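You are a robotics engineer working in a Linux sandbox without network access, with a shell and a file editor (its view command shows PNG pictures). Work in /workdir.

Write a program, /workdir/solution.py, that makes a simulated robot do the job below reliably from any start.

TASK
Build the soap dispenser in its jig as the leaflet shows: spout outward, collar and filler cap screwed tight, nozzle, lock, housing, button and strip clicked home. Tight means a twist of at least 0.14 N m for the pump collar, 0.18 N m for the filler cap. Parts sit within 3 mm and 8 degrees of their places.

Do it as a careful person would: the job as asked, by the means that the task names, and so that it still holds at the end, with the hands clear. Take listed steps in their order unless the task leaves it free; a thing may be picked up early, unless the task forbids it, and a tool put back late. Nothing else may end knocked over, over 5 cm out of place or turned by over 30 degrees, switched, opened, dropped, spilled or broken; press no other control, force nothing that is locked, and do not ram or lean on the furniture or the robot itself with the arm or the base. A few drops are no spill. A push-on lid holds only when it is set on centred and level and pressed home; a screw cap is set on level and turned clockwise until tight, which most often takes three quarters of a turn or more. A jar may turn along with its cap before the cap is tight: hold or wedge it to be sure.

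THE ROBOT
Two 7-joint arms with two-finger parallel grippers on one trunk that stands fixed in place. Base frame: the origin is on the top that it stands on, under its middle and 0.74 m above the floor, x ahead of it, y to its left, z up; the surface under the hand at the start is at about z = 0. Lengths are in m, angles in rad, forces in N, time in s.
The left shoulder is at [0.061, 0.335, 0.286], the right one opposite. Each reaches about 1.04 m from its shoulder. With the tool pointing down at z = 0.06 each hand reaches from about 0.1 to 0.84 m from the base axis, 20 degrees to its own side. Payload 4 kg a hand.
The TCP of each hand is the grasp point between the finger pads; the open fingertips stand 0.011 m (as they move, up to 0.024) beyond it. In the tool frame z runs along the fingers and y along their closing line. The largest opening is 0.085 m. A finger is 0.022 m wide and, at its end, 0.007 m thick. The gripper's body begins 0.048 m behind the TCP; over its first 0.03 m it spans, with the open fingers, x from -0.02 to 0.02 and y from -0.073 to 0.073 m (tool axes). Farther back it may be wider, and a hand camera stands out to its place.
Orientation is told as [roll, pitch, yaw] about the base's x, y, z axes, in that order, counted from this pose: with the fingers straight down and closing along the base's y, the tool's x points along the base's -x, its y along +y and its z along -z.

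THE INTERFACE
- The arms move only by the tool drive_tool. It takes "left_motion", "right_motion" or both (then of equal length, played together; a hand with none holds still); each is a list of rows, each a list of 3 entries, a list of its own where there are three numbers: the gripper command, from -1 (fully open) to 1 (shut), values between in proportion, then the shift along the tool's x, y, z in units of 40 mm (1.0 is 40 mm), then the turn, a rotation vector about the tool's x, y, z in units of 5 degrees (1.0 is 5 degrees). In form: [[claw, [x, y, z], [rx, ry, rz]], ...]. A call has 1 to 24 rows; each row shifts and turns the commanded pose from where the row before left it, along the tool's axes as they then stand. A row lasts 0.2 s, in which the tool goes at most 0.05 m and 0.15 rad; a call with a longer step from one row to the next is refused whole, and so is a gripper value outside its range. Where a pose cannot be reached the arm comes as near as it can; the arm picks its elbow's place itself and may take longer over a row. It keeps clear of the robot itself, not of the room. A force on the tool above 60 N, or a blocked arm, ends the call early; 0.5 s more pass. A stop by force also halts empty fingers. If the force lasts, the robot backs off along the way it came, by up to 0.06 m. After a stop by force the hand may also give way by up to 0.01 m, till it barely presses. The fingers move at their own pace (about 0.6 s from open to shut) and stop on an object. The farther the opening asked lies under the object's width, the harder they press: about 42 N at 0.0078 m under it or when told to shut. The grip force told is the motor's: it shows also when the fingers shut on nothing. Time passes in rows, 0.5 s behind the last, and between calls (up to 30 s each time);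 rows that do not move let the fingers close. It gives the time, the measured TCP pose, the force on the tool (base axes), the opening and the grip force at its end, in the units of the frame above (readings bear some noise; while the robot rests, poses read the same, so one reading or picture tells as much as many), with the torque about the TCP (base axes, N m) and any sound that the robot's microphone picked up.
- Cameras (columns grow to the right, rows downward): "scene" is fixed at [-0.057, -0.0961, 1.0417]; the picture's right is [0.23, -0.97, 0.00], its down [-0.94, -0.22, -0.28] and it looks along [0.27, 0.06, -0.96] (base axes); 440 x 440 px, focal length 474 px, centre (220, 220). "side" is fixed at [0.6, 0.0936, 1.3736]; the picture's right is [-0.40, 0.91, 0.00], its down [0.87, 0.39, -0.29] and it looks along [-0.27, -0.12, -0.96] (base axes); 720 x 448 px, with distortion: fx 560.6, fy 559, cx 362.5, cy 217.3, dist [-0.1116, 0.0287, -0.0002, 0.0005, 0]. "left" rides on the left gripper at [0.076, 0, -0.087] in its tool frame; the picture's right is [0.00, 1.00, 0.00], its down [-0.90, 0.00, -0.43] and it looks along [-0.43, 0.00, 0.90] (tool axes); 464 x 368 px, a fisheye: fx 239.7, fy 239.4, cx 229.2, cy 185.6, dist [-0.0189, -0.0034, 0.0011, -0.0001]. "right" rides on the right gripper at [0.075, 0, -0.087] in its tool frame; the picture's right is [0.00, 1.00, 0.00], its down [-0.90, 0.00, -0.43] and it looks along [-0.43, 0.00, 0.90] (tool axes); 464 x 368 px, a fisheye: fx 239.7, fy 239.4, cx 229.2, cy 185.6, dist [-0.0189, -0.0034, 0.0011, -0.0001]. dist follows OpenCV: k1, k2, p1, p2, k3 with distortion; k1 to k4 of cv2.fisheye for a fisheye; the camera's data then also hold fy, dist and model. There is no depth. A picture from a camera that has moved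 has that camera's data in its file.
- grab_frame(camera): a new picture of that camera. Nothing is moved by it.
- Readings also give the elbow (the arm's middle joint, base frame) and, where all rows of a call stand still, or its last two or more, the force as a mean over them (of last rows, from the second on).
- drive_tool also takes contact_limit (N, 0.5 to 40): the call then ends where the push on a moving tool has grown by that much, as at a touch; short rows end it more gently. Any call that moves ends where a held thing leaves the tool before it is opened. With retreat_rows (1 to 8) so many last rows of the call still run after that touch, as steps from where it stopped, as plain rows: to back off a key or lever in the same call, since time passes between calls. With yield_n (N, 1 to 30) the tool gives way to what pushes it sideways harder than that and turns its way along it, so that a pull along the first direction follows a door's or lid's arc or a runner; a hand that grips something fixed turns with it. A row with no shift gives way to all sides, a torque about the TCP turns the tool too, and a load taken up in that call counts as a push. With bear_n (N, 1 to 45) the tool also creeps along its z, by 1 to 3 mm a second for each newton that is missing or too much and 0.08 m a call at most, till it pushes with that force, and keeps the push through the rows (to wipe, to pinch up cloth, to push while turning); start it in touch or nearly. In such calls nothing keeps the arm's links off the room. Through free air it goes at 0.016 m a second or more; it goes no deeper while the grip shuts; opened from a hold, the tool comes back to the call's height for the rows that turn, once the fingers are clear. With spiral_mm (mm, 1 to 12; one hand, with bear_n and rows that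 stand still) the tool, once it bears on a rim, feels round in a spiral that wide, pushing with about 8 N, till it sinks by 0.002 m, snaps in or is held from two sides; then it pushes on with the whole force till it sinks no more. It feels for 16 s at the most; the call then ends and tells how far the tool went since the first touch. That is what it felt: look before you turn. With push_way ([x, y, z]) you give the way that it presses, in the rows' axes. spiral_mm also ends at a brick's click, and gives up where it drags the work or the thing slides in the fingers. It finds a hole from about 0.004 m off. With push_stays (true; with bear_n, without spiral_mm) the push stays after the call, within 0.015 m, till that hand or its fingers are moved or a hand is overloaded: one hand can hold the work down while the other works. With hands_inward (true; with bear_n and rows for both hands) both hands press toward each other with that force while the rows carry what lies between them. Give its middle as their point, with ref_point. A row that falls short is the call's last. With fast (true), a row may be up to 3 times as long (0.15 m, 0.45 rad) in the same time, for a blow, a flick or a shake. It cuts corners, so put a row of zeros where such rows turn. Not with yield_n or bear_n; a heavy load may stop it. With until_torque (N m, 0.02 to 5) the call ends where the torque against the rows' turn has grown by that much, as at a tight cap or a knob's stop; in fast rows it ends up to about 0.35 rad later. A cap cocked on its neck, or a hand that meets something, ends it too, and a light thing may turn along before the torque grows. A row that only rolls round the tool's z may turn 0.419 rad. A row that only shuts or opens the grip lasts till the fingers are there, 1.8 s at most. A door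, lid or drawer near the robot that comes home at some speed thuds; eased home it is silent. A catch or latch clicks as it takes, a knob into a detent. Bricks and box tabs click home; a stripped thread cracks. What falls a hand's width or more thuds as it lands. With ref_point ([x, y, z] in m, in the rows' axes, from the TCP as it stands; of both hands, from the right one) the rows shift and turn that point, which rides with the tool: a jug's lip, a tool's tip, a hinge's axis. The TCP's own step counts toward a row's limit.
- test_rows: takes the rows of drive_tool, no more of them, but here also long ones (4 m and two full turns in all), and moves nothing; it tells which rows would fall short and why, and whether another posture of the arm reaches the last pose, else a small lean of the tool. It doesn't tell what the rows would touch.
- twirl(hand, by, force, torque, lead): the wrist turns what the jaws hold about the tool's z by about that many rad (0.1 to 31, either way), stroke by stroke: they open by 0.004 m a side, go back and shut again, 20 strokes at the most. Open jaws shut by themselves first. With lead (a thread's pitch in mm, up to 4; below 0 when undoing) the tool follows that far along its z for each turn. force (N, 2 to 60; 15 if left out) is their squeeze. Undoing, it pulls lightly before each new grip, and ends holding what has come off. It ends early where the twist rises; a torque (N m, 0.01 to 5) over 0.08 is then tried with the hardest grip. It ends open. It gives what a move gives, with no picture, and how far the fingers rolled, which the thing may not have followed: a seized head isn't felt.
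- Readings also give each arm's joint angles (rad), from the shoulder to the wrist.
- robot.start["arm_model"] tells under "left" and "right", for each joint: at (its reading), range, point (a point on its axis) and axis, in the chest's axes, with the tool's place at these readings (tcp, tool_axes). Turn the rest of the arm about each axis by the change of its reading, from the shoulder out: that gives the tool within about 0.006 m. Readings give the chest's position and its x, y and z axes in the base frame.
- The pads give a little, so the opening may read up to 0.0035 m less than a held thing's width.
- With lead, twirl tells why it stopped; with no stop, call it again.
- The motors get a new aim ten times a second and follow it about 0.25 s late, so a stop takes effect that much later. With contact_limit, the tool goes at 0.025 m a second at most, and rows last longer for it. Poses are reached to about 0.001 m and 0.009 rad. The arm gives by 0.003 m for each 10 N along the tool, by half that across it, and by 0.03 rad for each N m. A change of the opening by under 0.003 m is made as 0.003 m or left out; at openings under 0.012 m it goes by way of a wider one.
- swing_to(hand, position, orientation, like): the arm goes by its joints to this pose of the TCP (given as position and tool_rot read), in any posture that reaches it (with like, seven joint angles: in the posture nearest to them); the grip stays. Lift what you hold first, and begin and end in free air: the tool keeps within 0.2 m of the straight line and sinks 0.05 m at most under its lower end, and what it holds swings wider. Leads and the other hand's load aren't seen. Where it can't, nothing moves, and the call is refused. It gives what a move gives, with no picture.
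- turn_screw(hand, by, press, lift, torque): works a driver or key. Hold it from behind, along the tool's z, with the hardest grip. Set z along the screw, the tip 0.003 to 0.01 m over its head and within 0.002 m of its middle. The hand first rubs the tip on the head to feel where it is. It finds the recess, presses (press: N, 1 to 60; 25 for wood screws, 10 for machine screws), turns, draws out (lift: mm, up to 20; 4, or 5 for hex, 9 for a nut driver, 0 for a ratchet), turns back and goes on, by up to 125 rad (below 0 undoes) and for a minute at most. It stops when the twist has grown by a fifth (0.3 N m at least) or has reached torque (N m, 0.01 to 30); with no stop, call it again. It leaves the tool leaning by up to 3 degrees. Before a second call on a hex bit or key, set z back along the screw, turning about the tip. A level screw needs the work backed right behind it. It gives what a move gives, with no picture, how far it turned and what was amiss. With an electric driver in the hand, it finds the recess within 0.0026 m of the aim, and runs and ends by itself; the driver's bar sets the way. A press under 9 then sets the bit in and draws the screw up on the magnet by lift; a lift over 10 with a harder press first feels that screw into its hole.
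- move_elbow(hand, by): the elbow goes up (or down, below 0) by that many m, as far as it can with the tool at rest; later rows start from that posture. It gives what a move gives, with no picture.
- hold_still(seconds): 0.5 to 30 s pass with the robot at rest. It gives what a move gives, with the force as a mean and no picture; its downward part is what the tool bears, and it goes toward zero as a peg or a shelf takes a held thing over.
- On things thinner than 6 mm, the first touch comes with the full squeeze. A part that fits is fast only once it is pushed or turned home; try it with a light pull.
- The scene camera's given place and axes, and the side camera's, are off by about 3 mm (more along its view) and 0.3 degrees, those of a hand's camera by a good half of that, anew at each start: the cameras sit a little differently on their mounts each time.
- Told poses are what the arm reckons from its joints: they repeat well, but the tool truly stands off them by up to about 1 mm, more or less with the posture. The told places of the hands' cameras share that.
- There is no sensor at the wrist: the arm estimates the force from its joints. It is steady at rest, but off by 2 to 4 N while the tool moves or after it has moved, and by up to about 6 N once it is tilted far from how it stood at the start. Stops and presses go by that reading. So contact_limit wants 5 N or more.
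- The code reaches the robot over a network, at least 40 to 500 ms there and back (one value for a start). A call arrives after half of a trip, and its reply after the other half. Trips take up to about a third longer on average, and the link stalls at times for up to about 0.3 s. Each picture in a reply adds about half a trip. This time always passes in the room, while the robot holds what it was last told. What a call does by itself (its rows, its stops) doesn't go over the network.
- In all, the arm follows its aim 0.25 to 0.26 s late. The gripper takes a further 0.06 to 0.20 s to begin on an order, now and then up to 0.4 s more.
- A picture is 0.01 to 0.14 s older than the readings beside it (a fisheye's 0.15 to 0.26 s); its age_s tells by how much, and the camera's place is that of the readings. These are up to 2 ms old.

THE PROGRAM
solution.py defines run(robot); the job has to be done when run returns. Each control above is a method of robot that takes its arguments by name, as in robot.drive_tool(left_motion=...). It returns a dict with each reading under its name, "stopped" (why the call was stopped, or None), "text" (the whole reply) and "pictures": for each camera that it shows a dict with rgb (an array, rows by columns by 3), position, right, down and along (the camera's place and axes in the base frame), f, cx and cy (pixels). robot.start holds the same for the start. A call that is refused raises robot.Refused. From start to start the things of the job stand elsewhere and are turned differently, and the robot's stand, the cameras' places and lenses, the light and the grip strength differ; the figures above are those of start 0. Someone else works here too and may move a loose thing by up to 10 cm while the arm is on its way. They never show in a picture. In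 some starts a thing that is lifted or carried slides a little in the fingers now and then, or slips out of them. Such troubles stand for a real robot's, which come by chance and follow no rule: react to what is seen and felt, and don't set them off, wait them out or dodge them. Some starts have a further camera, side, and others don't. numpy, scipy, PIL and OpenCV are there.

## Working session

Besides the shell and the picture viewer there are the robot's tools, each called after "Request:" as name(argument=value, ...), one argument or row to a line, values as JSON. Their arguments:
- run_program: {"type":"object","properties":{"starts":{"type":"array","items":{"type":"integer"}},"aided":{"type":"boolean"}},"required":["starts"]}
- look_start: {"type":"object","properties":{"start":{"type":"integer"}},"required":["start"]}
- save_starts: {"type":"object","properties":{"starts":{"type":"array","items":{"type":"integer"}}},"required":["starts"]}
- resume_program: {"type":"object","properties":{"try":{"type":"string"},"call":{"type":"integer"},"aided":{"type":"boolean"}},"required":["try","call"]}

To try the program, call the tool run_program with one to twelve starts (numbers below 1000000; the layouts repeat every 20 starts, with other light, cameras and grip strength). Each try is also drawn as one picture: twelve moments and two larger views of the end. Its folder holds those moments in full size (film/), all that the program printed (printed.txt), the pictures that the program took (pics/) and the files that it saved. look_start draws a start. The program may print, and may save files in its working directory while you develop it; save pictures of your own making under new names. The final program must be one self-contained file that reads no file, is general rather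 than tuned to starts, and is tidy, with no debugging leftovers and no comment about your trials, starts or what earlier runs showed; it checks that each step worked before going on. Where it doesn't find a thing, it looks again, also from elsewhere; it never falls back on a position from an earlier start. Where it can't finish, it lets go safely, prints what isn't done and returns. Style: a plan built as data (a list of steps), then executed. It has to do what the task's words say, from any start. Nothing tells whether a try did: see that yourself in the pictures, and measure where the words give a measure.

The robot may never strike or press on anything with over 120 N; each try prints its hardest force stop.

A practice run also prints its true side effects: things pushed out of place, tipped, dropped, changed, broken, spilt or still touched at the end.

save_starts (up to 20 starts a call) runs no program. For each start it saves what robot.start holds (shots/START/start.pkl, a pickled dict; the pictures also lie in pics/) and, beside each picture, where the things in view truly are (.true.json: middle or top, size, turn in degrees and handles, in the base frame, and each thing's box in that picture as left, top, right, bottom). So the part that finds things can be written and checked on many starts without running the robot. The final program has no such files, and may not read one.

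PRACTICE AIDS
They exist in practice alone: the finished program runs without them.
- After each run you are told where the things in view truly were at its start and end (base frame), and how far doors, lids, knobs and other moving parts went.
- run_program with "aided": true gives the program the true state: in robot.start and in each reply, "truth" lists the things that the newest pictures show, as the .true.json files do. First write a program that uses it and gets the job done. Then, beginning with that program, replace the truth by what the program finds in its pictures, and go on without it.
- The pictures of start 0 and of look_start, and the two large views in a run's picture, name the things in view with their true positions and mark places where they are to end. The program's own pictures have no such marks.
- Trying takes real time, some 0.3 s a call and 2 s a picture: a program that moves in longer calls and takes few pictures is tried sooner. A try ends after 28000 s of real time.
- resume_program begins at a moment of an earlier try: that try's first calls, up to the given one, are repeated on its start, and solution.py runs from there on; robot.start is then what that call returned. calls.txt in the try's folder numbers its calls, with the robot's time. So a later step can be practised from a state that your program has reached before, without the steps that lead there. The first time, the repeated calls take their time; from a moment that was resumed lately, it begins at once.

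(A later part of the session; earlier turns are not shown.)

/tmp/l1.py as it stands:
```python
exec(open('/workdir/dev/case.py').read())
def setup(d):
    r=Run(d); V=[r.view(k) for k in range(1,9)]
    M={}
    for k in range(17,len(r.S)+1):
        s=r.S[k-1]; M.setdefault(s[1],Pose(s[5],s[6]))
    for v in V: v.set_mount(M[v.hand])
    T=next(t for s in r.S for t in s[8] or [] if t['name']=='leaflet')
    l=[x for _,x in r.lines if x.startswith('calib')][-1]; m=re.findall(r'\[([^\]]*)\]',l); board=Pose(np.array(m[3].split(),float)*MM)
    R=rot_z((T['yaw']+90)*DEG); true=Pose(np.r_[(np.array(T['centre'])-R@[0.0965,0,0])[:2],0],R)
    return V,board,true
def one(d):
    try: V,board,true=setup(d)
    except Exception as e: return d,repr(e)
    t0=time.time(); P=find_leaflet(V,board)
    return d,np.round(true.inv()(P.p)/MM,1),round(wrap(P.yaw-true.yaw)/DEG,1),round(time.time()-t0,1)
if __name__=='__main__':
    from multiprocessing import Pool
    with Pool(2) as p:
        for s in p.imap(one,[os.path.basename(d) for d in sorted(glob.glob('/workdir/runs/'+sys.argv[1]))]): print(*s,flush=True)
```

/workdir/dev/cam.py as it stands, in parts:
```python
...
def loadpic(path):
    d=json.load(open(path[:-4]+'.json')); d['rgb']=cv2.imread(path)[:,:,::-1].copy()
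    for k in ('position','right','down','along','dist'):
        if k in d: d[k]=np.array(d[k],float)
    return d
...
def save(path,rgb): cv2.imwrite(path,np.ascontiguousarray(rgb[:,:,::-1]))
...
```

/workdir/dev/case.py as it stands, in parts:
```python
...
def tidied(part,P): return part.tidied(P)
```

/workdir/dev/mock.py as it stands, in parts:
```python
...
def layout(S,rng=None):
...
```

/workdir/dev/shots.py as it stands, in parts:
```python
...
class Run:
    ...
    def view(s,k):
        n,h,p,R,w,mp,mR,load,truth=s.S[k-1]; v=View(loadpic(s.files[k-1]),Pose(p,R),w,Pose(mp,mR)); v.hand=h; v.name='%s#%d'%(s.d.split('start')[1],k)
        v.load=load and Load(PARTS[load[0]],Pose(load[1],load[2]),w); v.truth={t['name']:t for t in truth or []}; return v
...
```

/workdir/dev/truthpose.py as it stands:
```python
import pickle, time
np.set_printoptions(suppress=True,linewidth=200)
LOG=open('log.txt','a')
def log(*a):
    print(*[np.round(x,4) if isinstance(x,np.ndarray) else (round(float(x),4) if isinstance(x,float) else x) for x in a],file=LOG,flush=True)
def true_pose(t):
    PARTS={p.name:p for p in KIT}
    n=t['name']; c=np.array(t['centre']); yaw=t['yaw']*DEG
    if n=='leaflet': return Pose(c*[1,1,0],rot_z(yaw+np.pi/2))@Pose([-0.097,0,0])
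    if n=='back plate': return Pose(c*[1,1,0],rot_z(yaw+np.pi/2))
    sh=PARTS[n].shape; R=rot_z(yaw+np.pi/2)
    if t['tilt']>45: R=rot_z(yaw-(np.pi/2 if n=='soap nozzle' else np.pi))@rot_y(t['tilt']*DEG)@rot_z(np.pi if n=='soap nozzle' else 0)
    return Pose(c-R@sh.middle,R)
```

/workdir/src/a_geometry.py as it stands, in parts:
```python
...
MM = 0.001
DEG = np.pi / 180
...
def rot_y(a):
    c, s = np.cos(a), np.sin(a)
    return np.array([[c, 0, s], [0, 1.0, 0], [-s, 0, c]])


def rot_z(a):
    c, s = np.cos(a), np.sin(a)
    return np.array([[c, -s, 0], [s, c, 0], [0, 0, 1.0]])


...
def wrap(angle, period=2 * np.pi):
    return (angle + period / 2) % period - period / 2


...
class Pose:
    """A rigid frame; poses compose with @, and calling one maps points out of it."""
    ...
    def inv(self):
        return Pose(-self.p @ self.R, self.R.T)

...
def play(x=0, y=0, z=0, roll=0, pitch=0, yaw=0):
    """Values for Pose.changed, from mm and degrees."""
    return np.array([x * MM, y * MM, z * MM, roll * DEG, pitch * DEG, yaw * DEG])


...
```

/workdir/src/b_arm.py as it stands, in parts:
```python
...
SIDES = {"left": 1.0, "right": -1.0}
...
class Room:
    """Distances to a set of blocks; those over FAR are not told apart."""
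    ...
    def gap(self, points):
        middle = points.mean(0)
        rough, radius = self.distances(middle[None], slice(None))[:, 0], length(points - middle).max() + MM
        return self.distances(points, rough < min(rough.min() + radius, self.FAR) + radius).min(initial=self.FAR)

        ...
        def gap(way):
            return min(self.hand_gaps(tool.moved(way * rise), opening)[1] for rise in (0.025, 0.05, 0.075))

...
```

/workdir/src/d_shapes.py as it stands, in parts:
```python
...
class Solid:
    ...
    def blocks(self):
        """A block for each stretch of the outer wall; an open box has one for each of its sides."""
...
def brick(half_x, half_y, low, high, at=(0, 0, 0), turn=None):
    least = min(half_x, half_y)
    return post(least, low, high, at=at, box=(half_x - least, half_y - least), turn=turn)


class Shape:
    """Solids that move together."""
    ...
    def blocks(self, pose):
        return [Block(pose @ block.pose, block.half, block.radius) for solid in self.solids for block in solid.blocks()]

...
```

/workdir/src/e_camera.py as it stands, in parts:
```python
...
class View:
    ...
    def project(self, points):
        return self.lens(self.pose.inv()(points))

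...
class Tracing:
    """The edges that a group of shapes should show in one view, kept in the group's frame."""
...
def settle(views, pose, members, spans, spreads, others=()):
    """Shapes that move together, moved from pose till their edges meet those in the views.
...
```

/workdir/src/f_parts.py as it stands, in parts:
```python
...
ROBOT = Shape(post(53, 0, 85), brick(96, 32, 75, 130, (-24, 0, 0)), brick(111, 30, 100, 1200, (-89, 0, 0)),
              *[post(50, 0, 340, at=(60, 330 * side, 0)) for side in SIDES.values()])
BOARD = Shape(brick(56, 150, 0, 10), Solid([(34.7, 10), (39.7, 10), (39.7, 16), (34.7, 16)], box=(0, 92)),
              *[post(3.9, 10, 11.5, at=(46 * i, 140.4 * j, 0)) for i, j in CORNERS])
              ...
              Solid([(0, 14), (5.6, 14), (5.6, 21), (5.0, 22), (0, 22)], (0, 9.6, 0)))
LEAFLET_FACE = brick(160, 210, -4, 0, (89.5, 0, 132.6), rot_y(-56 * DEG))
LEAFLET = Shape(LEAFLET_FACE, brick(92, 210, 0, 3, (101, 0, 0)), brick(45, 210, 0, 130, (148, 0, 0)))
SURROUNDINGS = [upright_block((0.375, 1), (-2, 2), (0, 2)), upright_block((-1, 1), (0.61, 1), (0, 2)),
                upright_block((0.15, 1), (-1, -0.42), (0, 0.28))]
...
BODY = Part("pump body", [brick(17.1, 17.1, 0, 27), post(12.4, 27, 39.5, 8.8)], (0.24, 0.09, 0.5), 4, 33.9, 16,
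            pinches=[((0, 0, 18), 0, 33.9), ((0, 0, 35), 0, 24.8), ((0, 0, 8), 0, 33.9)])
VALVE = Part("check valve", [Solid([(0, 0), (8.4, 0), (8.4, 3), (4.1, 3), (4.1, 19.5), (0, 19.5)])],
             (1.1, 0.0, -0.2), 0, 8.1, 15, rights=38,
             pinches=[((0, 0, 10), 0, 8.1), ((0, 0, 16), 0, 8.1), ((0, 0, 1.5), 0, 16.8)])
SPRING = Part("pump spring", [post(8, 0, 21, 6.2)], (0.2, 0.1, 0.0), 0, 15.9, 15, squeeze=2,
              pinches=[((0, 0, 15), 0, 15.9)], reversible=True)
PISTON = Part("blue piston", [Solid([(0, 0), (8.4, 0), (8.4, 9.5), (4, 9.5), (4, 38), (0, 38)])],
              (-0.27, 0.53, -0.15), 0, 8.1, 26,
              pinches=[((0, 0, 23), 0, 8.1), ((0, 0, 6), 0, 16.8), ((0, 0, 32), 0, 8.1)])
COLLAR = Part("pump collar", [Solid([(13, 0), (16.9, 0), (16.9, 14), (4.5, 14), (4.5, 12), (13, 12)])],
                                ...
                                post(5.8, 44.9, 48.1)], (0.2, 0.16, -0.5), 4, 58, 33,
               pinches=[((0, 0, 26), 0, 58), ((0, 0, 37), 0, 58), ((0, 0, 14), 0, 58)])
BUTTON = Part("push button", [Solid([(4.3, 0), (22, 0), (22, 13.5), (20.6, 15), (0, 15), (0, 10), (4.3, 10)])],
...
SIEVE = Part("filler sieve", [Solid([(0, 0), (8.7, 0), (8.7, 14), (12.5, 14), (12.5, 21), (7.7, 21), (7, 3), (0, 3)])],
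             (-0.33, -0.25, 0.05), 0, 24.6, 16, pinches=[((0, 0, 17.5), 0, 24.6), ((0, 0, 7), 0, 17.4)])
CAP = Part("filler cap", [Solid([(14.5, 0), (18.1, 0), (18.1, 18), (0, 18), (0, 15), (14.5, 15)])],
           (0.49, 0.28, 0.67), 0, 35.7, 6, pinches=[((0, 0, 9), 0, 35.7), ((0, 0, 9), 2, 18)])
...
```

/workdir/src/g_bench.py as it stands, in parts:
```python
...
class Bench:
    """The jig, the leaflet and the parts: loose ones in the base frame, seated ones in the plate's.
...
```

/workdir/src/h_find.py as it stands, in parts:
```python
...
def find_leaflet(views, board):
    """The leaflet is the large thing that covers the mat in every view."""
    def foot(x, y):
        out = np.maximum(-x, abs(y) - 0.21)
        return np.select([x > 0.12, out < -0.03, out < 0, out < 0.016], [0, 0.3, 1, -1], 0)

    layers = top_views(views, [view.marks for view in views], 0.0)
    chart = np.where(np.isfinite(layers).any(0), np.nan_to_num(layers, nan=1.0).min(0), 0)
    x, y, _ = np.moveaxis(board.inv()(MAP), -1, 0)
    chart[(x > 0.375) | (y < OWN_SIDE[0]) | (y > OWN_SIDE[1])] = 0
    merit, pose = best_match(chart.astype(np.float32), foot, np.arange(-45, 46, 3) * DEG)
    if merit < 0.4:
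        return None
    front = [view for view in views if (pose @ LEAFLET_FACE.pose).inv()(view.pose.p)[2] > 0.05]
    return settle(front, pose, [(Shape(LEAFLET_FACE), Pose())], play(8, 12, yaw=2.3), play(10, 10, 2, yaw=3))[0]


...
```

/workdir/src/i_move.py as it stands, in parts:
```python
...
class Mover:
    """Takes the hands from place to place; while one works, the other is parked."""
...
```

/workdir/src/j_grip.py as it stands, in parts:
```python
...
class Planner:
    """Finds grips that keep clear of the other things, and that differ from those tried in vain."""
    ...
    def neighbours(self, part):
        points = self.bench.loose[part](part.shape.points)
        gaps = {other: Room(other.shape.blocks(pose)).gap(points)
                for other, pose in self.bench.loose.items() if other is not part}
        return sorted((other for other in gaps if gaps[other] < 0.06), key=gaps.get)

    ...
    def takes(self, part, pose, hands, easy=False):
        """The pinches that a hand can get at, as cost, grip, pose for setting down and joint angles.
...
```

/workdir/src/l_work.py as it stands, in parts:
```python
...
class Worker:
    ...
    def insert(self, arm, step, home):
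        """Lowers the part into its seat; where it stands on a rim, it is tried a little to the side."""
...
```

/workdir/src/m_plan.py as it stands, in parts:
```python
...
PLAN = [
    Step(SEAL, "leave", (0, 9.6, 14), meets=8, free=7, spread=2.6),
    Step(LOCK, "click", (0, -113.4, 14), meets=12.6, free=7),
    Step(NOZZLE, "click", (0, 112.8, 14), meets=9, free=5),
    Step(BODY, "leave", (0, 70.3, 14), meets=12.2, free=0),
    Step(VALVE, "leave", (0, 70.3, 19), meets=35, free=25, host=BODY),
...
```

View /workdir/pics/t.png

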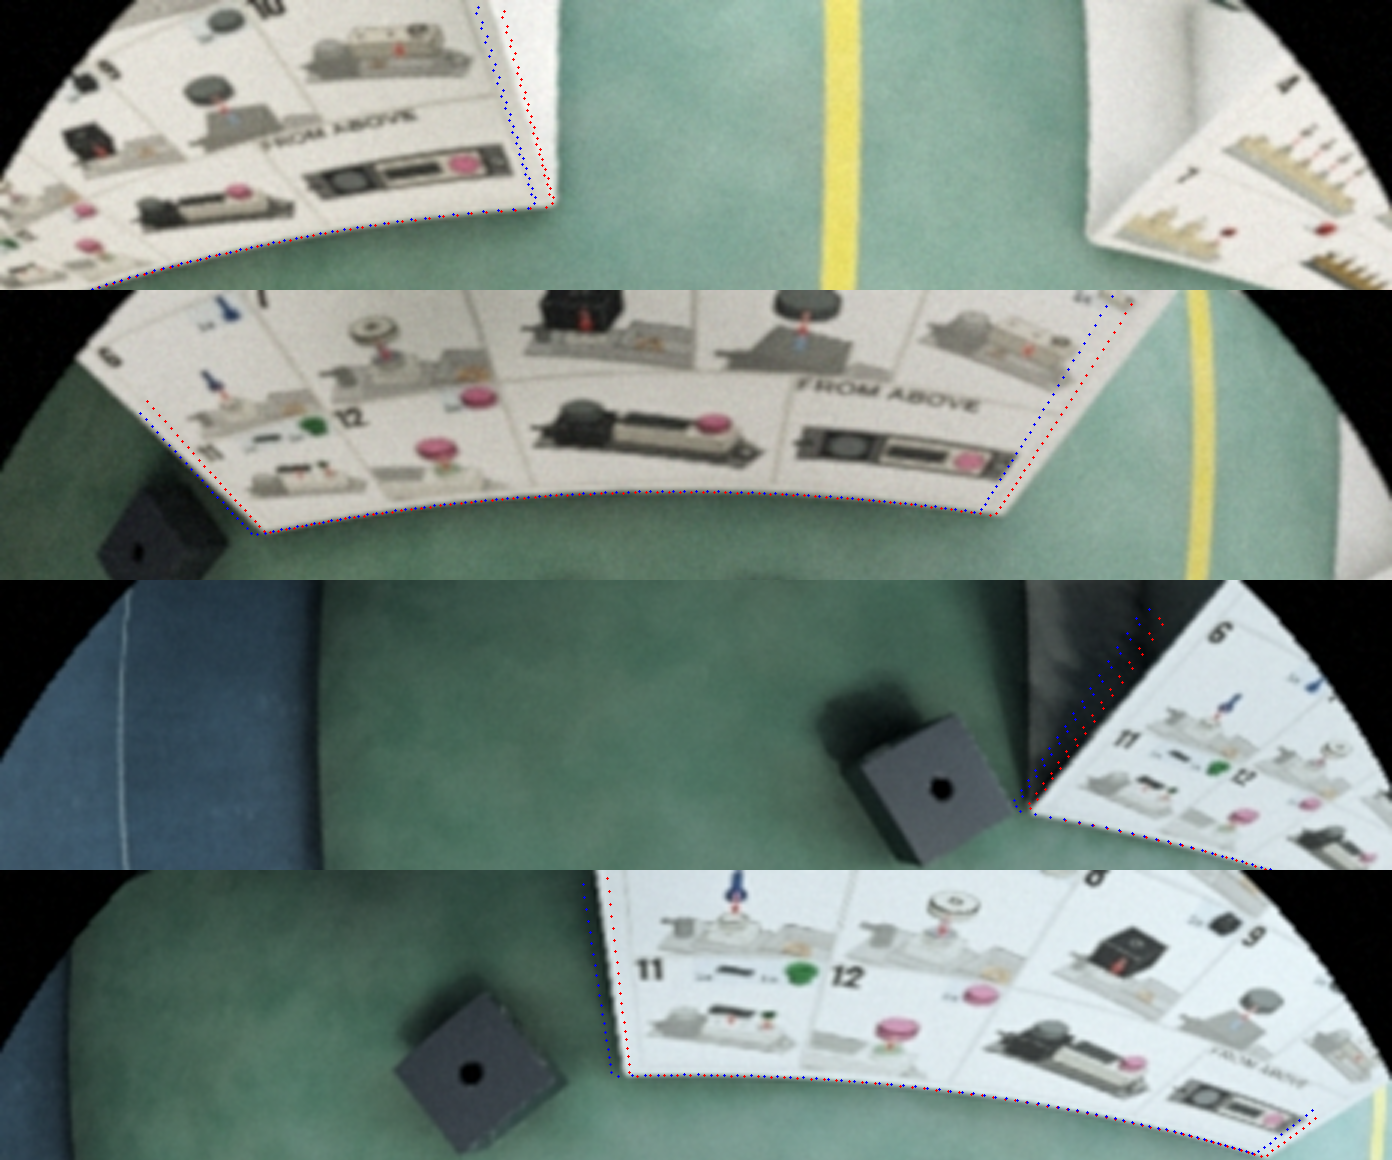

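```bash
cd /workdir; export OMP_NUM_THREADS=1 OPENBLAS_NUM_THREADS=1; cat > /tmp/l3.py <<'E'
exec(open('/tmp/l1.py').read().split("if __name__")[0])
S=[setup(d) for d in ('027_start122','027_start126','027_start127','027_start134','026_start3')]
for ang in range(54,74,2):
    out=[]
    for V,board,true in S:
        a=ang*DEG; L=265/np.sin(a)
        sh=Shape(brick(L/2,210,-2,0,(L/2*np.cos(a),0,L/2*np.sin(a)),rot_y(-a)))
        out.append(settle(V,true,[(sh,Pose())],play(),play(1,1,0.5,yaw=0.3))[1].support)
    print(ang,np.array(out))
E
python3 /tmp/l3.py;  python3 - <<'E'
from PIL import Image
a=Image.open('/workdir/start0/pics/000_side.png').convert('RGB'); b=Image.open('/workdir/runs/027_start129/pics/'+sorted(__import__('os').listdir('/workdir/runs/027_start129/pics'))[0]); 
import glob,os
fs=sorted(glob.glob('/workdir/runs/027_start129/pics/*.png'),key=lambda f:int(os.path.basename(f).split('_')[0])); fs=[f for f in fs if not os.path.basename(f).startswith('000_')]
W=Image.new('RGB',(1392,368*2))
for i,k in enumerate((46,47,48,53,56,57)): W.paste(Image.open(fs[k-1]),(464*(i%3),368*(i//3)))
W.save('/workdir/pics/t.png')
E
```

```text
54 [0.65 0.48 0.76 0.75 0.62]
56 [0.67 0.51 0.74 0.75 0.64]
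58 [0.69 0.59 0.74 0.76 0.63]
60 [0.77 0.67 0.79 0.8  0.75]
62 [0.75 0.54 0.78 0.81 0.72]
64 [0.67 0.47 0.76 0.79 0.65]
66 [0.65 0.46 0.74 0.76 0.61]
68 [0.65 0.42 0.71 0.73 0.6 ]
70 [0.64 0.4  0.7  0.71 0.6 ]
72 [0.62 0.38 0.69 0.68 0.58]Traceback (most recent call last):
  File "<stdin>", line 2, in <module>
    raise UnidentifiedImageError(msg)
PIL.UnidentifiedImageError: cannot identify image file '/workdir/runs/027_start129/pics/000_left.json'
```

View /workdir/pics/t.png

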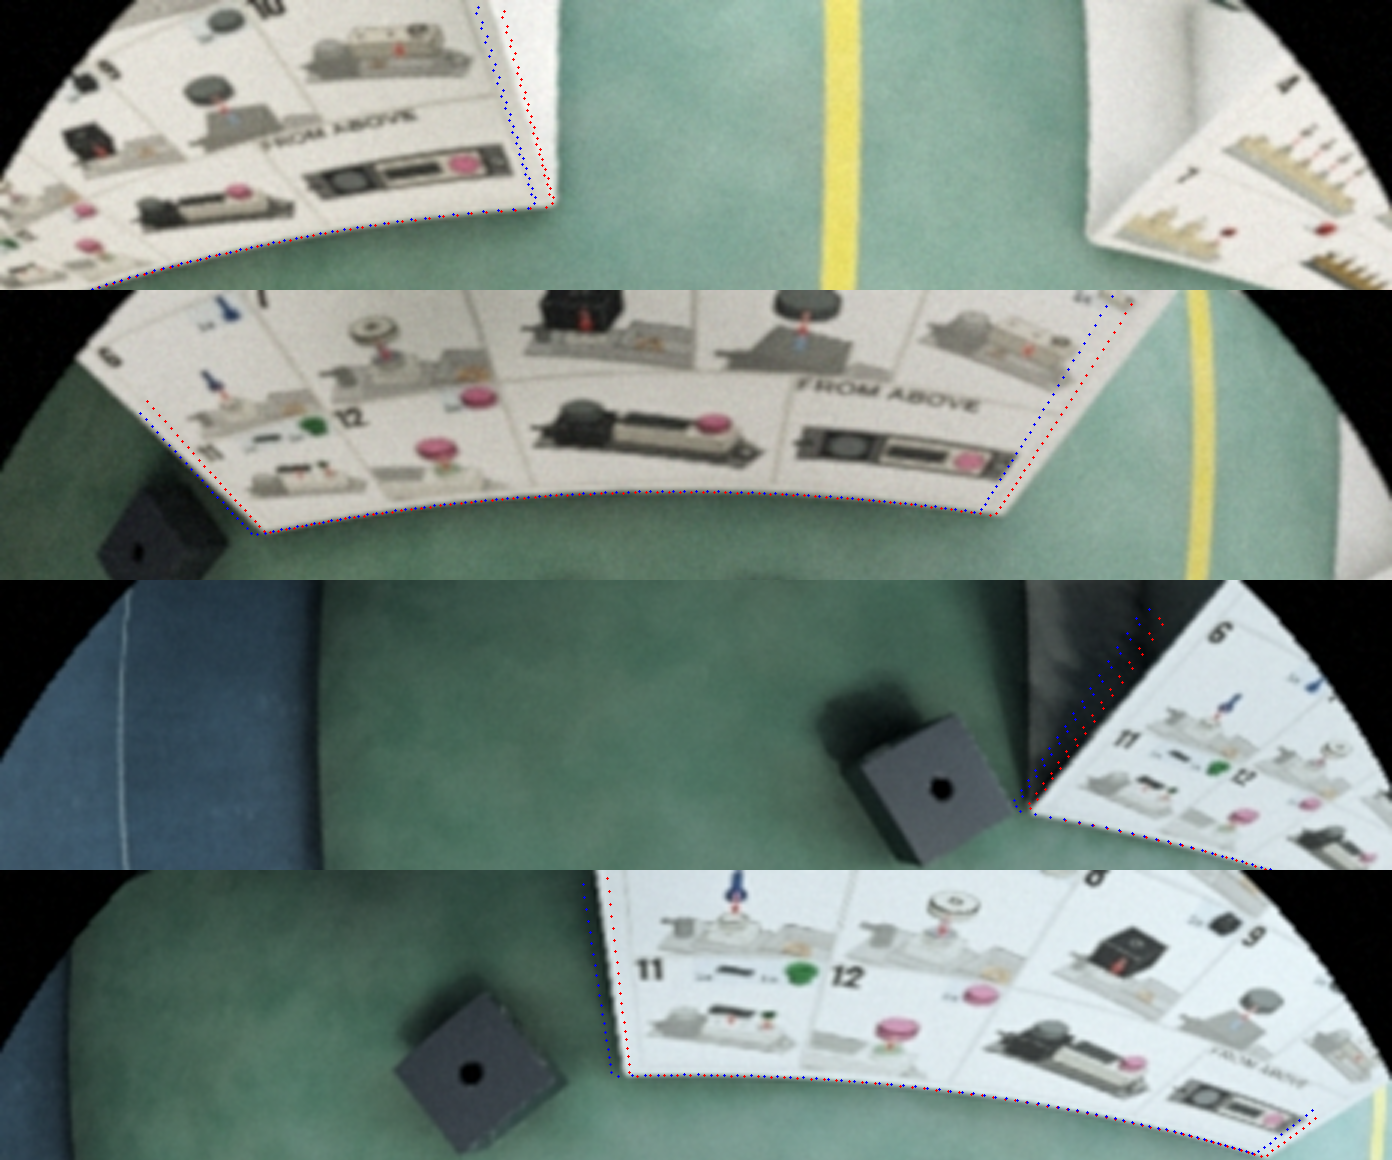

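```bash
cd /workdir; export OMP_NUM_THREADS=1 OPENBLAS_NUM_THREADS=1; cat > /tmp/l3.py <<'E'
exec(open('/tmp/l1.py').read().split("if __name__")[0])
S=[setup(d) for d in ('027_start122','027_start126','027_start127','027_start134','026_start3')]
for z0 in (0,3,6,9):
  row=[]
  for ang in (59,60,61,62):
    out=[]
    for V,board,true in S:
        a=ang*DEG; L=(265-z0)/np.sin(a)
        sh=Shape(brick(L/2,210,-1,0,(L/2*np.cos(a),0,z0+L/2*np.sin(a)),rot_y(-a)))
        out.append(settle(V,true,[(sh,Pose())],play(),play(.3,.3,0.1,yaw=0.2))[1].support)
    row.append(np.mean(out))
  print(z0,np.round(row,3)*100)
from PIL import Image
r=Run('027_start129'); V,board,true=setup('027_start129'); T=[]
a=60*DEG; FACE=brick(149,210,-5,0,(149*np.cos(a),0,6+149*np.sin(a)),rot_y(-a))
for k in (47,85,102,103):
    v=r.view(k); im=cv2.resize(loadpic(r.files[k-1])['rgb'],None,fx=1.5,fy=1.5,interpolation=cv2.INTER_CUBIC); im=(255*(im/255)**0.6).astype(np.uint8)
    tr=Tracing(v,true,[(Shape(FACE,brick(96.5, 210, 0, 4, (96.5, 0, 0))),Pose())],spacing=7)
    for p in v.project(true(tr.points)): cv2.circle(im,(int(1.5*p[0]+.7),int(1.5*p[1]+.7)),1,(255,0,0),-1)
    T.append(im[:400])
Image.fromarray(np.vstack([np.hstack(T[:2]),np.hstack(T[2:])])).save('/workdir/pics/t.png')
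E
python3 /tmp/l3.py
```

```text
0 [66.9 69.9 71.7 70.9]
3 [71.4 75.4 74.7 71. ]
6 [75.4 77.2 72.8 66.6]
9 [73.2 69.9 65.9 62.6]
```

View /workdir/pics/t.png

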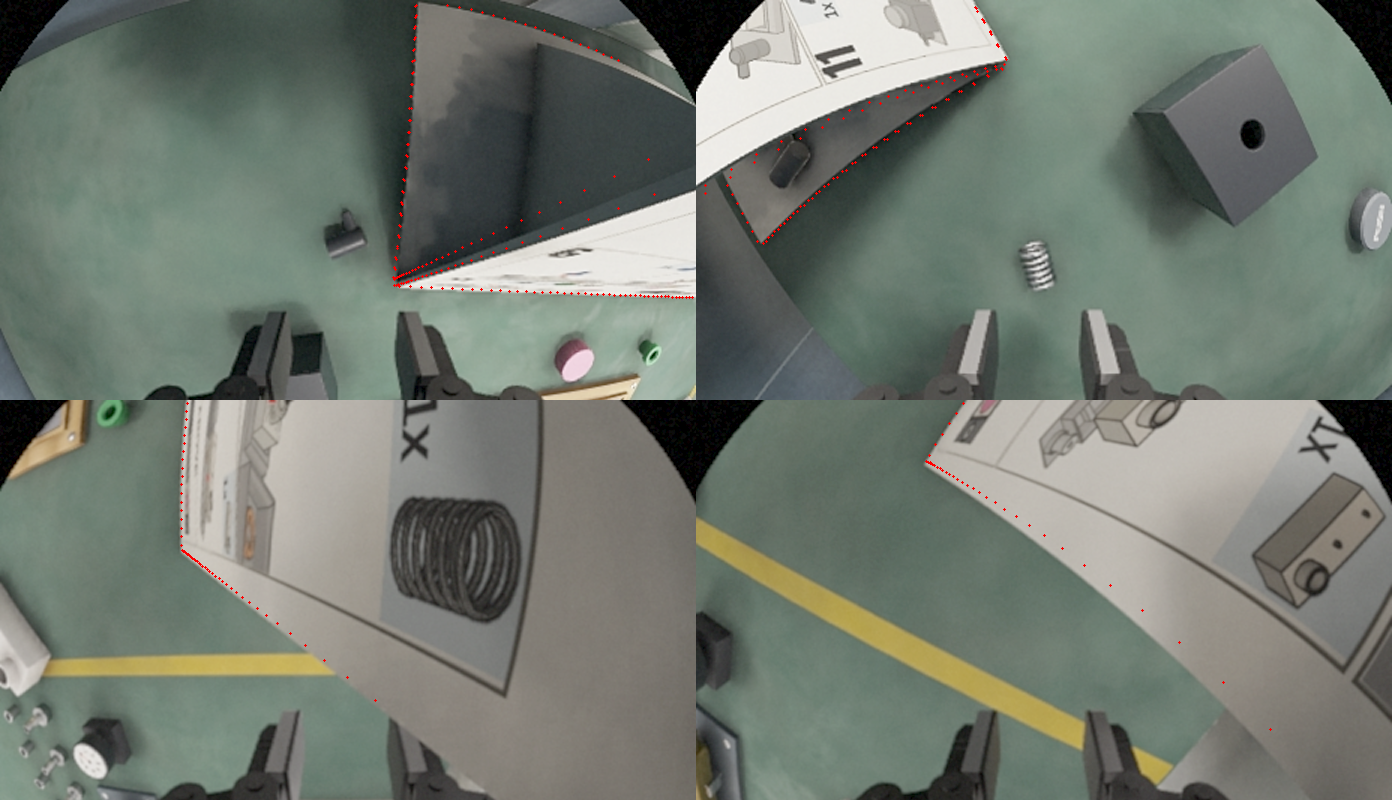

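```bash
cd /workdir; export OMP_NUM_THREADS=1 OPENBLAS_NUM_THREADS=1; python3 - <<'E'
import sys; sys.path.insert(0,'/workdir/dev'); from ed import *
cut('f_parts','LEAFLET_FACE =','SURROUNDINGS','''LEAFLET_FACE = brick(149, 210, -3, 0, (74.5, 0, 134.5), rot_y(-60 * DEG))
LEAFLET = Shape(LEAFLET_FACE, brick(96.5, 210, 0, 4, (96.5, 0, 0)), brick(50, 210, 0, 150, (143, 0, 0)))
''')
sub('h_find','play(10, 10, 2, yaw=3))[0]','play(10, 10, yaw=3))[0]')
sub('f_parts','((0, 0, 8), 0, 33.9)])','((0, 0, 8), 0, 33.9),\n                     ((0, 0, 19.8), 2, 39.5)])')
sub('f_parts','((0, 0, 1.5), 0, 16.8)])','((0, 0, 1.5), 0, 16.8), ((0, 0, 9.7), 2, 20)])')
sub('f_parts','pinches=[((0, 0, 15), 0, 15.9)]','pinches=[((0, 0, 15), 0, 15.9), ((0, 0, 10.5), 2, 21)]')
sub('f_parts','((0, 0, 32), 0, 8.1)])','((0, 0, 32), 0, 8.1), ((0, 0, 19), 2, 38.5)])')
sub('f_parts','((0, 0, 14), 0, 58)])','((0, 0, 14), 0, 58), ((0, 0, 24), 2, 48)])')
sub('f_parts','0, 24.6, 16, pinches=[((0, 0, 17.5), 0, 24.6), ((0, 0, 7), 0, 17.4)])','0, 24.6, 16,\n             pinches=[((0, 0, 17.5), 0, 24.6), ((0, 0, 7), 0, 17.4), ((0, 0, 10.5), 2, 21.5)])')
E
python3 /tmp/l1.py '02[67]*' | tr '\n' ';'; sed -n '/^class Room/,$p' src/b_arm.py src/d_shapes.py | head -60; grep -n -A4 "def grips\|def holds" src/c_drive.py
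```

```text
026_start1 [-0.7 -0.4  0. ] -0.2 0.5;026_start10 [0.8 0.1 0. ] 0.1 0.5;026_start11 [1.1 0.4 0. ] 0.2 0.5;026_start12 [-0.5 -0.3  0. ] -0.4 0.5;026_start13 [-0.  -1.7  0. ] -0.0 0.5;026_start15 [0.8 0.5 0. ] -0.4 0.6;026_start17 [-1.1 -0.6  0. ] 0.1 0.5;026_start18 [ 1.1 -0.8  0. ] 0.4 0.5;026_start2 [-1.2  0.3  0. ] -0.2 0.5;026_start3 [ 1.5 -0.2  0. ] 0.4 0.5;026_start4 [-0.2  1.1  0. ] -0.2 0.5;026_start7 [-0.7 -0.7  0. ] 0.6 0.5;027_start120 [-0.3 -0.5  0. ] -0.4 0.5;027_start122 [ 0.2 -1.1  0. ] -0.1 0.5;027_start123 [0.5 0.6 0. ] 0.3 0.5;027_start124 [ 0.2 -0.1  0. ] -0.8 0.5;027_start125 [-0.3 -1.   0. ] 0.3 0.4;027_start126 [-0.5  0.6  0. ] -0.3 0.4;027_start127 [ 1.4 -1.   0. ] 0.5 0.4;027_start128 [ 0.8 -0.7  0. ] 0.4 0.4;027_start129 [-1.  -1.7  0. ] 0.4 0.5;027_start134 [-0.5  1.2  0. ] 0.1 0.4;027_start136 [-1.1 -0.2  0. ] 0.3 0.4;027_start139 [ 1.6 -0.9  0. ] -0.3 0.5;class Room:
    """Distances to a set of blocks; those over FAR are not told apart."""
    FAR = 0.12

    def __init__(self, blocks):
        self.centres = np.array([b.pose.p for b in blocks])
        self.axes = np.array([b.pose.R for b in blocks])
        self.radii = np.array([b.radius for b in blocks])
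        self.cores = np.array([b.half for b in blocks]) - self.radii[:, None] * [1, 1, 0]

    def distances(self, points, among):
        q = np.abs((points[None] - self.centres[among, None]) @ self.axes[among]) - self.cores[among, None]
        side = (np.hypot(np.maximum(q[..., 0], 0), np.maximum(q[..., 1], 0))
                + np.minimum(np.maximum(q[..., 0], q[..., 1]), 0) - self.radii[among, None])
        return np.hypot(np.maximum(side, 0), np.maximum(q[..., 2], 0)) + np.minimum(np.maximum(side, q[..., 2]), 0)

    def gap(self, points):
        middle = points.mean(0)
        rough, radius = self.distances(middle[None], slice(None))[:, 0], length(points - middle).max() + MM
        return self.distances(points, rough < min(rough.min() + radius, self.FAR) + radius).min(initial=self.FAR)

    def hand_gaps(self, tool, opening):
        """The gaps of the fingers and of the rest of the hand."""
        return [self.gap(tool(points)) for points in hand_shape(round(opening, 3))]

    def way_out(self, tool, opening):
        """The shift for each metre that a hand rises from a pose: straight up or, under an overhang, backward."""
        def gap(way):
            return min(self.hand_gaps(tool.moved(way * rise), opening)[1] for rise in (0.025, 0.05, 0.075))

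        if gap(UP) > min(0.016, self.hand_gaps(tool, opening)[1] - MM):
            return UP
        return max((UP, tool.R[:, 2] / min(tool.R[2, 2], -0.4)), key=gap)

    def posture(self, hand, poses, joints=7):
        """The joint angles for poses that follow each other, if so many joints stay in range and the limbs clear."""
        qs = np.array([inverse(hand, pose) for pose in poses])
        fits = (qs > JOINT_LOW) & (qs < JOINT_HIGH) & (abs(np.diff(qs, axis=0, prepend=qs[:1])) < 1.2)
        if fits[:, :joints].all() and all(self.gap(limb_points(hand, q)) > 0.075 for q in qs):
            return list(qs)
        return None


def joint_path(hand, start, goal, q_start, q_goal, step):
    """Poses from start to goal as an even turn of all joints gives them, but at an even climb."""
    def pose_at(share):
        tool = forward(hand, q_start + share * (q_goal - q_start))[0]
        tool.p[2] = start.p[2] + share * (goal.p[2] - start.p[2])
        return tool

    poses = [pose_at(share) for share in np.linspace(0, 1, 9)]
    pace = max(max(length(b.p - a.p) / step, a.angle_to(b) / TURN_STEP)
               for a, b in zip(poses, poses[1:]))
    return [pose_at(share) for share in np.linspace(0, 1, int(8.4 * pace) + 2)[1:-1]] + [goal]


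# ---------------------------------------------------------------- shapes

CORNERS = np.array([(1, 1), (-1, 1), (-1, -1), (1, -1)])

48:    def holds(self):
49-        return self.reading("gripper_force") > 0.5 and self.width > 0.003
50-
51:    def grips(self, width):
52-        return self.holds and abs(self.width - width) < 0.0028
53-
54-    def rows(self, path, step, turn_step=TURN_STEP):
55-        rows = []
```

```bash
cd /workdir; export OMP_NUM_THREADS=1 OPENBLAS_NUM_THREADS=1; grep -n "0.0895\|leaflet" dev/mock.py dev/truthpose.py | cut -c1-200; cat > /tmp/p7.py <<'E'
exec(open('/tmp/p3.py').read().split("def one")[0])
def one(a):
    i,seed,where=a; st=PLAN[i]; part=st.part; rng=np.random.default_rng(seed*1000+i*20); S=int(rng.integers(20))
    sides=[r for r in part.sides if 60<r.tilt/DEG<110]; rest=sides[rng.integers(len(sides))]
    B=Bench(); B.board,B.leaflet,B.loose=layout(S); B.plate=B.board
    B.seated={s.part:s.seat for s in PLAN[:i]}; B.loose={p:P for p,P in B.loose.items() if p not in B.seated and p is not part}
    near=Room((LEAFLET.blocks(B.leaflet) if where=='L' else BOARD.blocks(B.board) if where=='J' else ROBOT.blocks(Pose())))
    while 1:
        P=Pose((rng.uniform(.0,.7),B.board.p[1]+rng.uniform(-.3,.4),0),rot_z(rng.uniform(0,7)))@rest
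        pts=P(part.shape.points); gap=near.gap(pts)
        if 0<gap<0.016 and Room(B.blocks()).gap(pts)>0: break
    B.loose[part]=P=tidied(part,P); pl=Planner(Mover(FakeRig,B)); t0=time.time()
    T=list(pl.takes(part,P,SIDES)); ok=bool(T)
    if not T: ok=any(any(pl.takes(n,B.loose[n],SIDES)) for n in pl.neighbours(part)) and 'nb'
    ref=B.leaflet if where=='L' else B.board if where=='J' else Pose()
    return ok,'%s S%d %s gap %.0f rel %s yaw %.0f takes %d %s'%(a,S,part.name.split()[1],gap/MM,np.round(ref.inv()(P(part.shape.middle))[:2]/MM),wrap(P.yaw-ref.yaw)/DEG,len(T),ok)
if __name__=='__main__':
    from multiprocessing import Pool
    for where in sys.argv[2]:
        A=[(i,s,where) for s in eval(sys.argv[1]) for i in range(14)]
        with Pool(2) as p: R=p.map(one,A)
        print(where,sum(r[0] is True for r in R),len(R)); print('\n'.join(r[1] for r in R if r[0] is not True))
E
sed -i 's/0\.0895/0.0965/' dev/mock.py dev/truthpose.py; time python3 /tmp/p7.py 'range(5)' LJR
```

```text
dev/mock.py:33:    L=true_pose(T['leaflet']) if 'leaflet' in T else Pose(J.p+[0.178,0,0])
dev/mock.py:40:    self.survey(); b=self.bench; b.board,b.leaflet,b.loose=layout(S); b.plate=b.board
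dev/truthpose.py:9:    if n=='leaflet': return Pose(c*[1,1,0],rot_z(yaw+np.pi/2))@Pose([-0.097,0,0])
L 49 70
(3, 0, 'L') S3 body gap 1 rel [  61. -228.] yaw -68 takes 0 False
(4, 0, 'L') S18 valve gap 6 rel [ -15. -217.] yaw -74 takes 0 nb
(5, 0, 'L') S15 spring gap 2 rel [ 128. -221.] yaw 98 takes 0 False
(9, 0, 'L') S4 button gap 7 rel [ 79. 232.] yaw 44 takes 0 False
(13, 0, 'L') S18 cap gap 11 rel [  77. -237.] yaw 137 takes 0 False
(0, 1, 'L') S4 seal gap 13 rel [  71. -234.] yaw -95 takes 0 False
(2, 1, 'L') S6 nozzle gap 13 rel [128. 237.] yaw -179 takes 0 False
(6, 1, 'L') S12 piston gap 14 rel [  85. -234.] yaw 97 takes 0 False
(11, 1, 'L') S9 strip gap 5 rel [123. 229.] yaw -139 takes 0 False
(12, 1, 'L') S5 sieve gap 12 rel [113. 238.] yaw 46 takes 0 False
(0, 2, 'L') S4 seal gap 2 rel [ -9. 134.] yaw 108 takes 0 nb
(3, 2, 'L') S3 body gap 10 rel [  87. -244.] yaw 49 takes 0 False
(4, 2, 'L') S19 valve gap 2 rel [   4. -224.] yaw -147 takes 0 False
(5, 2, 'L') S19 spring gap 3 rel [  24. -225.] yaw 166 takes 0 False
(0, 3, 'L') S15 seal gap 15 rel [116. 237.] yaw 93 takes 0 False
(5, 3, 'L') S13 spring gap 6 rel [ -15. -158.] yaw 176 takes 0 nb
(6, 3, 'L') S19 piston gap 14 rel [ 65. 234.] yaw 112 takes 0 False
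(7, 3, 'L') S5 collar gap 5 rel [103. 229.] yaw 28 takes 0 False
(2, 4, 'L') S9 nozzle gap 15 rel [ 37. 242.] yaw 51 takes 0 False
(5, 4, 'L') S4 spring gap 8 rel [-20. 153.] yaw -105 takes 0 nb
(9, 4, 'L') S7 button gap 2 rel [ 77. 226.] yaw 75 takes 0 False
J 64 70
(2, 1, 'J') S6 nozzle gap 7 rel [78. 84.] yaw 98 takes 0 nb
(4, 1, 'J') S12 valve gap 2 rel [-67. 121.] yaw -150 takes 0 False
(4, 2, 'J') S19 valve gap 1 rel [  68. -141.] yaw -155 takes 0 nb
(5, 2, 'J') S19 spring gap 2 rel [-70.  80.] yaw -152 takes 0 False
(5, 3, 'J') S13 spring gap 8 rel [ 77. -93.] yaw 131 takes 0 nb
(0, 4, 'J') S17 seal gap 1 rel [ -10. -162.] yaw 145 takes 0 nb
R 42 70
(0, 0, 'R') S17 seal gap 0 rel [ 89. 385.] yaw 24 takes 0 False
(4, 0, 'R') S18 valve gap 4 rel [ 17. 372.] yaw 152 takes 0 False
(5, 0, 'R') S15 spring gap 15 rel [ 75. -23.] yaw 75 takes 0 nb
(12, 0, 'R') S17 sieve gap 8 rel [ 62. -44.] yaw -154 takes 0 False
(2, 1, 'R') S6 nozzle gap 16 rel [ 5. 81.] yaw -99 takes 0 False
(4, 1, 'R') S12 valve gap 11 rel [ 64. 257.] yaw -167 takes 0 False
(5, 1, 'R') S9 spring gap 3 rel [ 52. -47.] yaw -91 takes 0 False
(7, 1, 'R') S16 collar gap 12 rel [ 52. -55.] yaw 26 takes 0 False
(8, 1, 'R') S7 housing gap 6 rel [  55. -246.] yaw -43 takes 0 False
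(11, 1, 'R') S9 strip gap 11 rel [ 2. 79.] yaw 109 takes 0 False
(13, 1, 'R') S12 cap gap 5 rel [ 7. 76.] yaw -86 takes 0 False
(1, 2, 'R') S0 barrel gap 2 rel [ 13. 291.] yaw 38 takes 0 False
(2, 2, 'R') S12 nozzle gap 6 rel [72. -7.] yaw 79 takes 0 nb
(5, 2, 'R') S19 spring gap 10 rel [ 28. -66.] yaw 125 takes 0 False
(12, 2, 'R') S9 sieve gap 13 rel [ 10. 273.] yaw -128 takes 0 False
(0, 3, 'R') S15 seal gap 15 rel [81. -2.] yaw 18 takes 0 nb
(1, 3, 'R') S12 barrel gap 1 rel [ 74. 270.] yaw 85 takes 0 False
(2, 3, 'R') S11 nozzle gap 7 rel [  9. -76.] yaw -22 takes 0 False
(3, 3, 'R') S3 body gap 2 rel [  28. -270.] yaw -120 takes 0 False
(5, 3, 'R') S13 spring gap 12 rel [22. 72.] yaw -90 takes 0 False
(6, 3, 'R') S19 piston gap 10 rel [  18. -264.] yaw -180 takes 0 False
(7, 3, 'R') S5 collar gap 3 rel [ 16. 286.] yaw -29 takes 0 False
(12, 3, 'R') S17 sieve gap 3 rel [ 68. 397.] yaw 19 takes 0 False
(1, 4, 'R') S7 barrel gap 6 rel [17. 74.] yaw -8 takes 0 False
(2, 4, 'R') S9 nozzle gap 0 rel [120. 353.] yaw -79 takes 0 nb
(4, 4, 'R') S3 valve gap 13 rel [   2. -368.] yaw 16 takes 0 False
(9, 4, 'R') S7 button gap 5 rel [ 61. 408.] yaw 75 takes 0 False
(12, 4, 'R') S18 sieve gap 8 rel [  27. -266.] yaw 41 takes 0 False
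real	2m15.343s
user	4m11.216s
sys	0m0.201s
```

```bash
cd /workdir; export OMP_NUM_THREADS=1 OPENBLAS_NUM_THREADS=1; cat dev/mall.sh; (bash dev/mall.sh > /tmp/mall.txt 2>&1 &) ; for s in 125 134 139 122 124; do echo "== $s"; grep -v travel runs/027_start$s/log.txt | grep -B3 -A2 -E "did not close|does not go" | cut -c1-200; done
```

```text
cd /workdir; (MK=/tmp/mk1 python3 -u dev/mock.py 0 1 2 3 4 5 6 7 8 9 > /tmp/m1.txt 2>&1 &  MK=/tmp/mk2 python3 -u dev/mock.py 10 11 12 13 14 15 16 17 18 19 > /tmp/m2.txt 2>&1; wait); cat /tmp/m1.txt /tmp/m2.txt | grep -v "^Not done" | sed -z 's/ The dispenser is built.\n/ ok/g' | cut -c1-${W:-190}
== 125
1091/142/2234 examine soap tank 5 [ 0.329 -0.087  0.052] [1.13 0.92 0.87 0.85] ERR [-0.1 -0.8 -0.7] tilt 24/23 yaw -0
1091/142/2234 pick soap tank right moving [ 0.327 -0.087  0.065] -28.8102 0.0001 0.0659 0.0499
1097/142/2276    width 0.0532 0.0499 17.9 [-0.049  0.068  0.909]
1099/142/2278 TROUBLE soap tank the fingers did not close on it as expected
1123/147/2353 examine soap tank 5 [ 0.329 -0.087  0.052] [1.18 1.17 1.17 1.17] ERR [-0.5 -1.4 -0.5] tilt 24/23 yaw -0
1123/147/2353 pick soap tank right moving [ 0.327 -0.088  0.065] 151.8208 0.0001 0.0659 0.0499
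1129/147/2382    width 0.0536 0.0499 20.4 [-0.052  0.335  0.946]
1131/147/2385 TROUBLE soap tank the fingers did not close on it as expected
1153/152/2454 examine soap tank 5 [ 0.329 -0.088  0.052] [1.15 1.13 0.92 0.92] ERR [-0.2 -0.2 -0.6] tilt 24/23 yaw 1
1153/152/2454 pick soap tank left moving [ 0.33  -0.09   0.065] 152.9403 10.0 0.0659 0.0499
1159/152/2489    width 0.0536 0.0499 23.3 [ 0.015 -0.316 -0.076]
1161/152/2492 TROUBLE soap tank the fingers did not close on it as expected
1181/157/2548 examine soap tank 5 [ 0.329 -0.089  0.052] [0.923 0.803 0.74  0.706] ERR [ 1.5 -1.3 -0.9] tilt 26/23 yaw 1
1185/158/2584 search soap tank 1 missing ['soap tank']
== 134
398/57/816 inspect pump body [1.38] ERR [-0.6  0.9 -0.2] tilt 0/0 yaw -0
398/57/816 pick pump body left  [ 0.201 -0.035  0.039] 81.5935 0.0 0.0499 0.0339
403/57/823    width 0.0244 0.0339 0.1 [-0.352  0.204 -0.135]
405/57/826 TROUBLE pump body the fingers did not close on it as expected
418/59/848 inspect pump body [1.36] ERR [ 0.3  1.5 -0.2] tilt 0/0 yaw -1
418/59/848 pick pump body right  [0.188 0.034 0.039] -104.7509 0.0 0.0499 0.0339
== 139
580/81/1142 inspect check valve [1.09] ERR [ 1.7 -1.3 -1.3] tilt 0/0 yaw -0
580/81/1142 pick check valve right  [0.285 0.284 0.039] -90.0 0.0 0.0241 0.0081
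585/81/1148    width 0.0 0.0081 28.6 [-0.59   0.001  0.514]
587/81/1151 TROUBLE check valve the fingers did not close on it as expected
600/83/1170 inspect check valve [1.46] ERR [ 0.8 -0.8 -1.2] tilt 0/0 yaw -0
600/83/1170 pick check valve left moving [0.309 0.363 0.029] -165.0 10.0 0.0241 0.0081
== 122
284/45/624 examine lock barrel 3 [0.49  0.001 0.009] [1.17 0.94 0.63 0.59] ERR [-0.2  0.7  0.1] tilt 86/86 yaw -0
284/45/624 pick lock barrel left moving [0.49  0.022 0.028] -89.4818 20.0 0.0357 0.0197
290/45/645    width 0.0164 0.0197 0.0 [-0.37  -0.272  0.379]
292/45/648 TROUBLE lock barrel the fingers did not close on it as expected
310/48/693 examine lock barrel 3 [0.49  0.003 0.009] [0.205 0.2   0.178 0.133] ERR [76.  55.   0.1] tilt 86/86 yaw -0
314/49/704 search lock barrel 1 missing []
--
509/76/1119 inspect soap nozzle [1.07 1.   0.88 0.88 0.67 0.47] ERR [5.1 9.1 6.5] tilt 90/0 yaw 88
509/76/1119 pick soap nozzle left moving [0.224 0.191 0.036] -130.1308 55.0 0.0424 0.0264
514/76/1133    width 0.0231 0.0264 0.7 [-0.635 -0.693 -0.499]
516/76/1136 TROUBLE soap nozzle the fingers did not close on it as expected
525/77/1159 inspect soap nozzle [0.917 0.785 0.765 0.74  0.594 0.514] ERR [5.5 4.4 0.2] tilt 90/90 yaw 157
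525/77/1159 pick soap nozzle right moving [0.219 0.171 0.027] 117.3807 20.0 0.0424 0.0264
--
948/116/1880       10:10.0[-0.2,-0.8](-0,0,7) 7:9.8[0.4,-1.2](-0,2,13) 
953/116/1886       10:9.6[0.5,-0.9](-1,-0,7) 7:9.3[0.5,-0.6](-0,-0,13) 4:9.0[0.9,-0.5](-1,1,19) 
957/116/1892       9:10.3[0.7,-0.2](0,1,11) 6:10.2[1.0,-0.5](-1,1,17) 
958/116/1893 TROUBLE blue piston it does not go into its seat
971/116/1908       14:12.5[-1.4,0.1](2,-1,0) 12:9.9[-1.1,0.0](2,-1,1) 10:7.6[-1.2,0.0](1,-1,1) 8:5.7[-1.2,0.0](1,-1,2) 6:3.4[-1.2,0.1](1,-1,2) 4:1.3[-1.3,0.0](0,-0,2) 2:0.2[-1.4,0.1](0,0,2) 0:-0.0[-1.
980/117/1930 search filler sieve 1 missing ['filler sieve']
== 124
78/19/178 pick tank seal left  [0.153 0.01  0.03 ] 135.0 0.0 0.0389 0.0229
83/19/186    width 0.0227 0.0229 1.5 [ 0.449 -0.065  0.355]
85/20/187    held [-0.415  0.195 -0.507] sup 0.5282 ERR [ 0.3 -1.  -0.1] tilt 2/0 yaw 0
87/20/190 TROUBLE tank seal the fingers did not close on it as expected
95/21/209 inspect tank seal [1.2] ERR [-1.1 -0.8  0. ] tilt 0/0 yaw 0
95/21/209 pick tank seal right  [0.152 0.011 0.03 ] -45.0 0.0 0.0389 0.0229
--
379/62/824 inspect soap nozzle [1.03 1.   0.92 0.78 0.57 0.51] ERR [ 1.6 -1.1  0.2] tilt 90/90 yaw 1
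379/62/824 pick soap nozzle left moving [0.54  0.281 0.027] -44.0928 20.0 0.0424 0.0264
385/62/846    width 0.0206 0.0264 4.7 [0.93 1.85 1.71]
387/62/850 TROUBLE soap nozzle the fingers did not close on it as expected
394/63/858 inspect soap nozzle [1.38 1.11 0.88 0.82 0.64 0.62] ERR [ 1.5 -1.1  0.2] tilt 90/90 yaw 1
394/63/858 pick soap nozzle left moving [0.549 0.268 0.025] 138.717 0.0001 0.0424 0.0264
```

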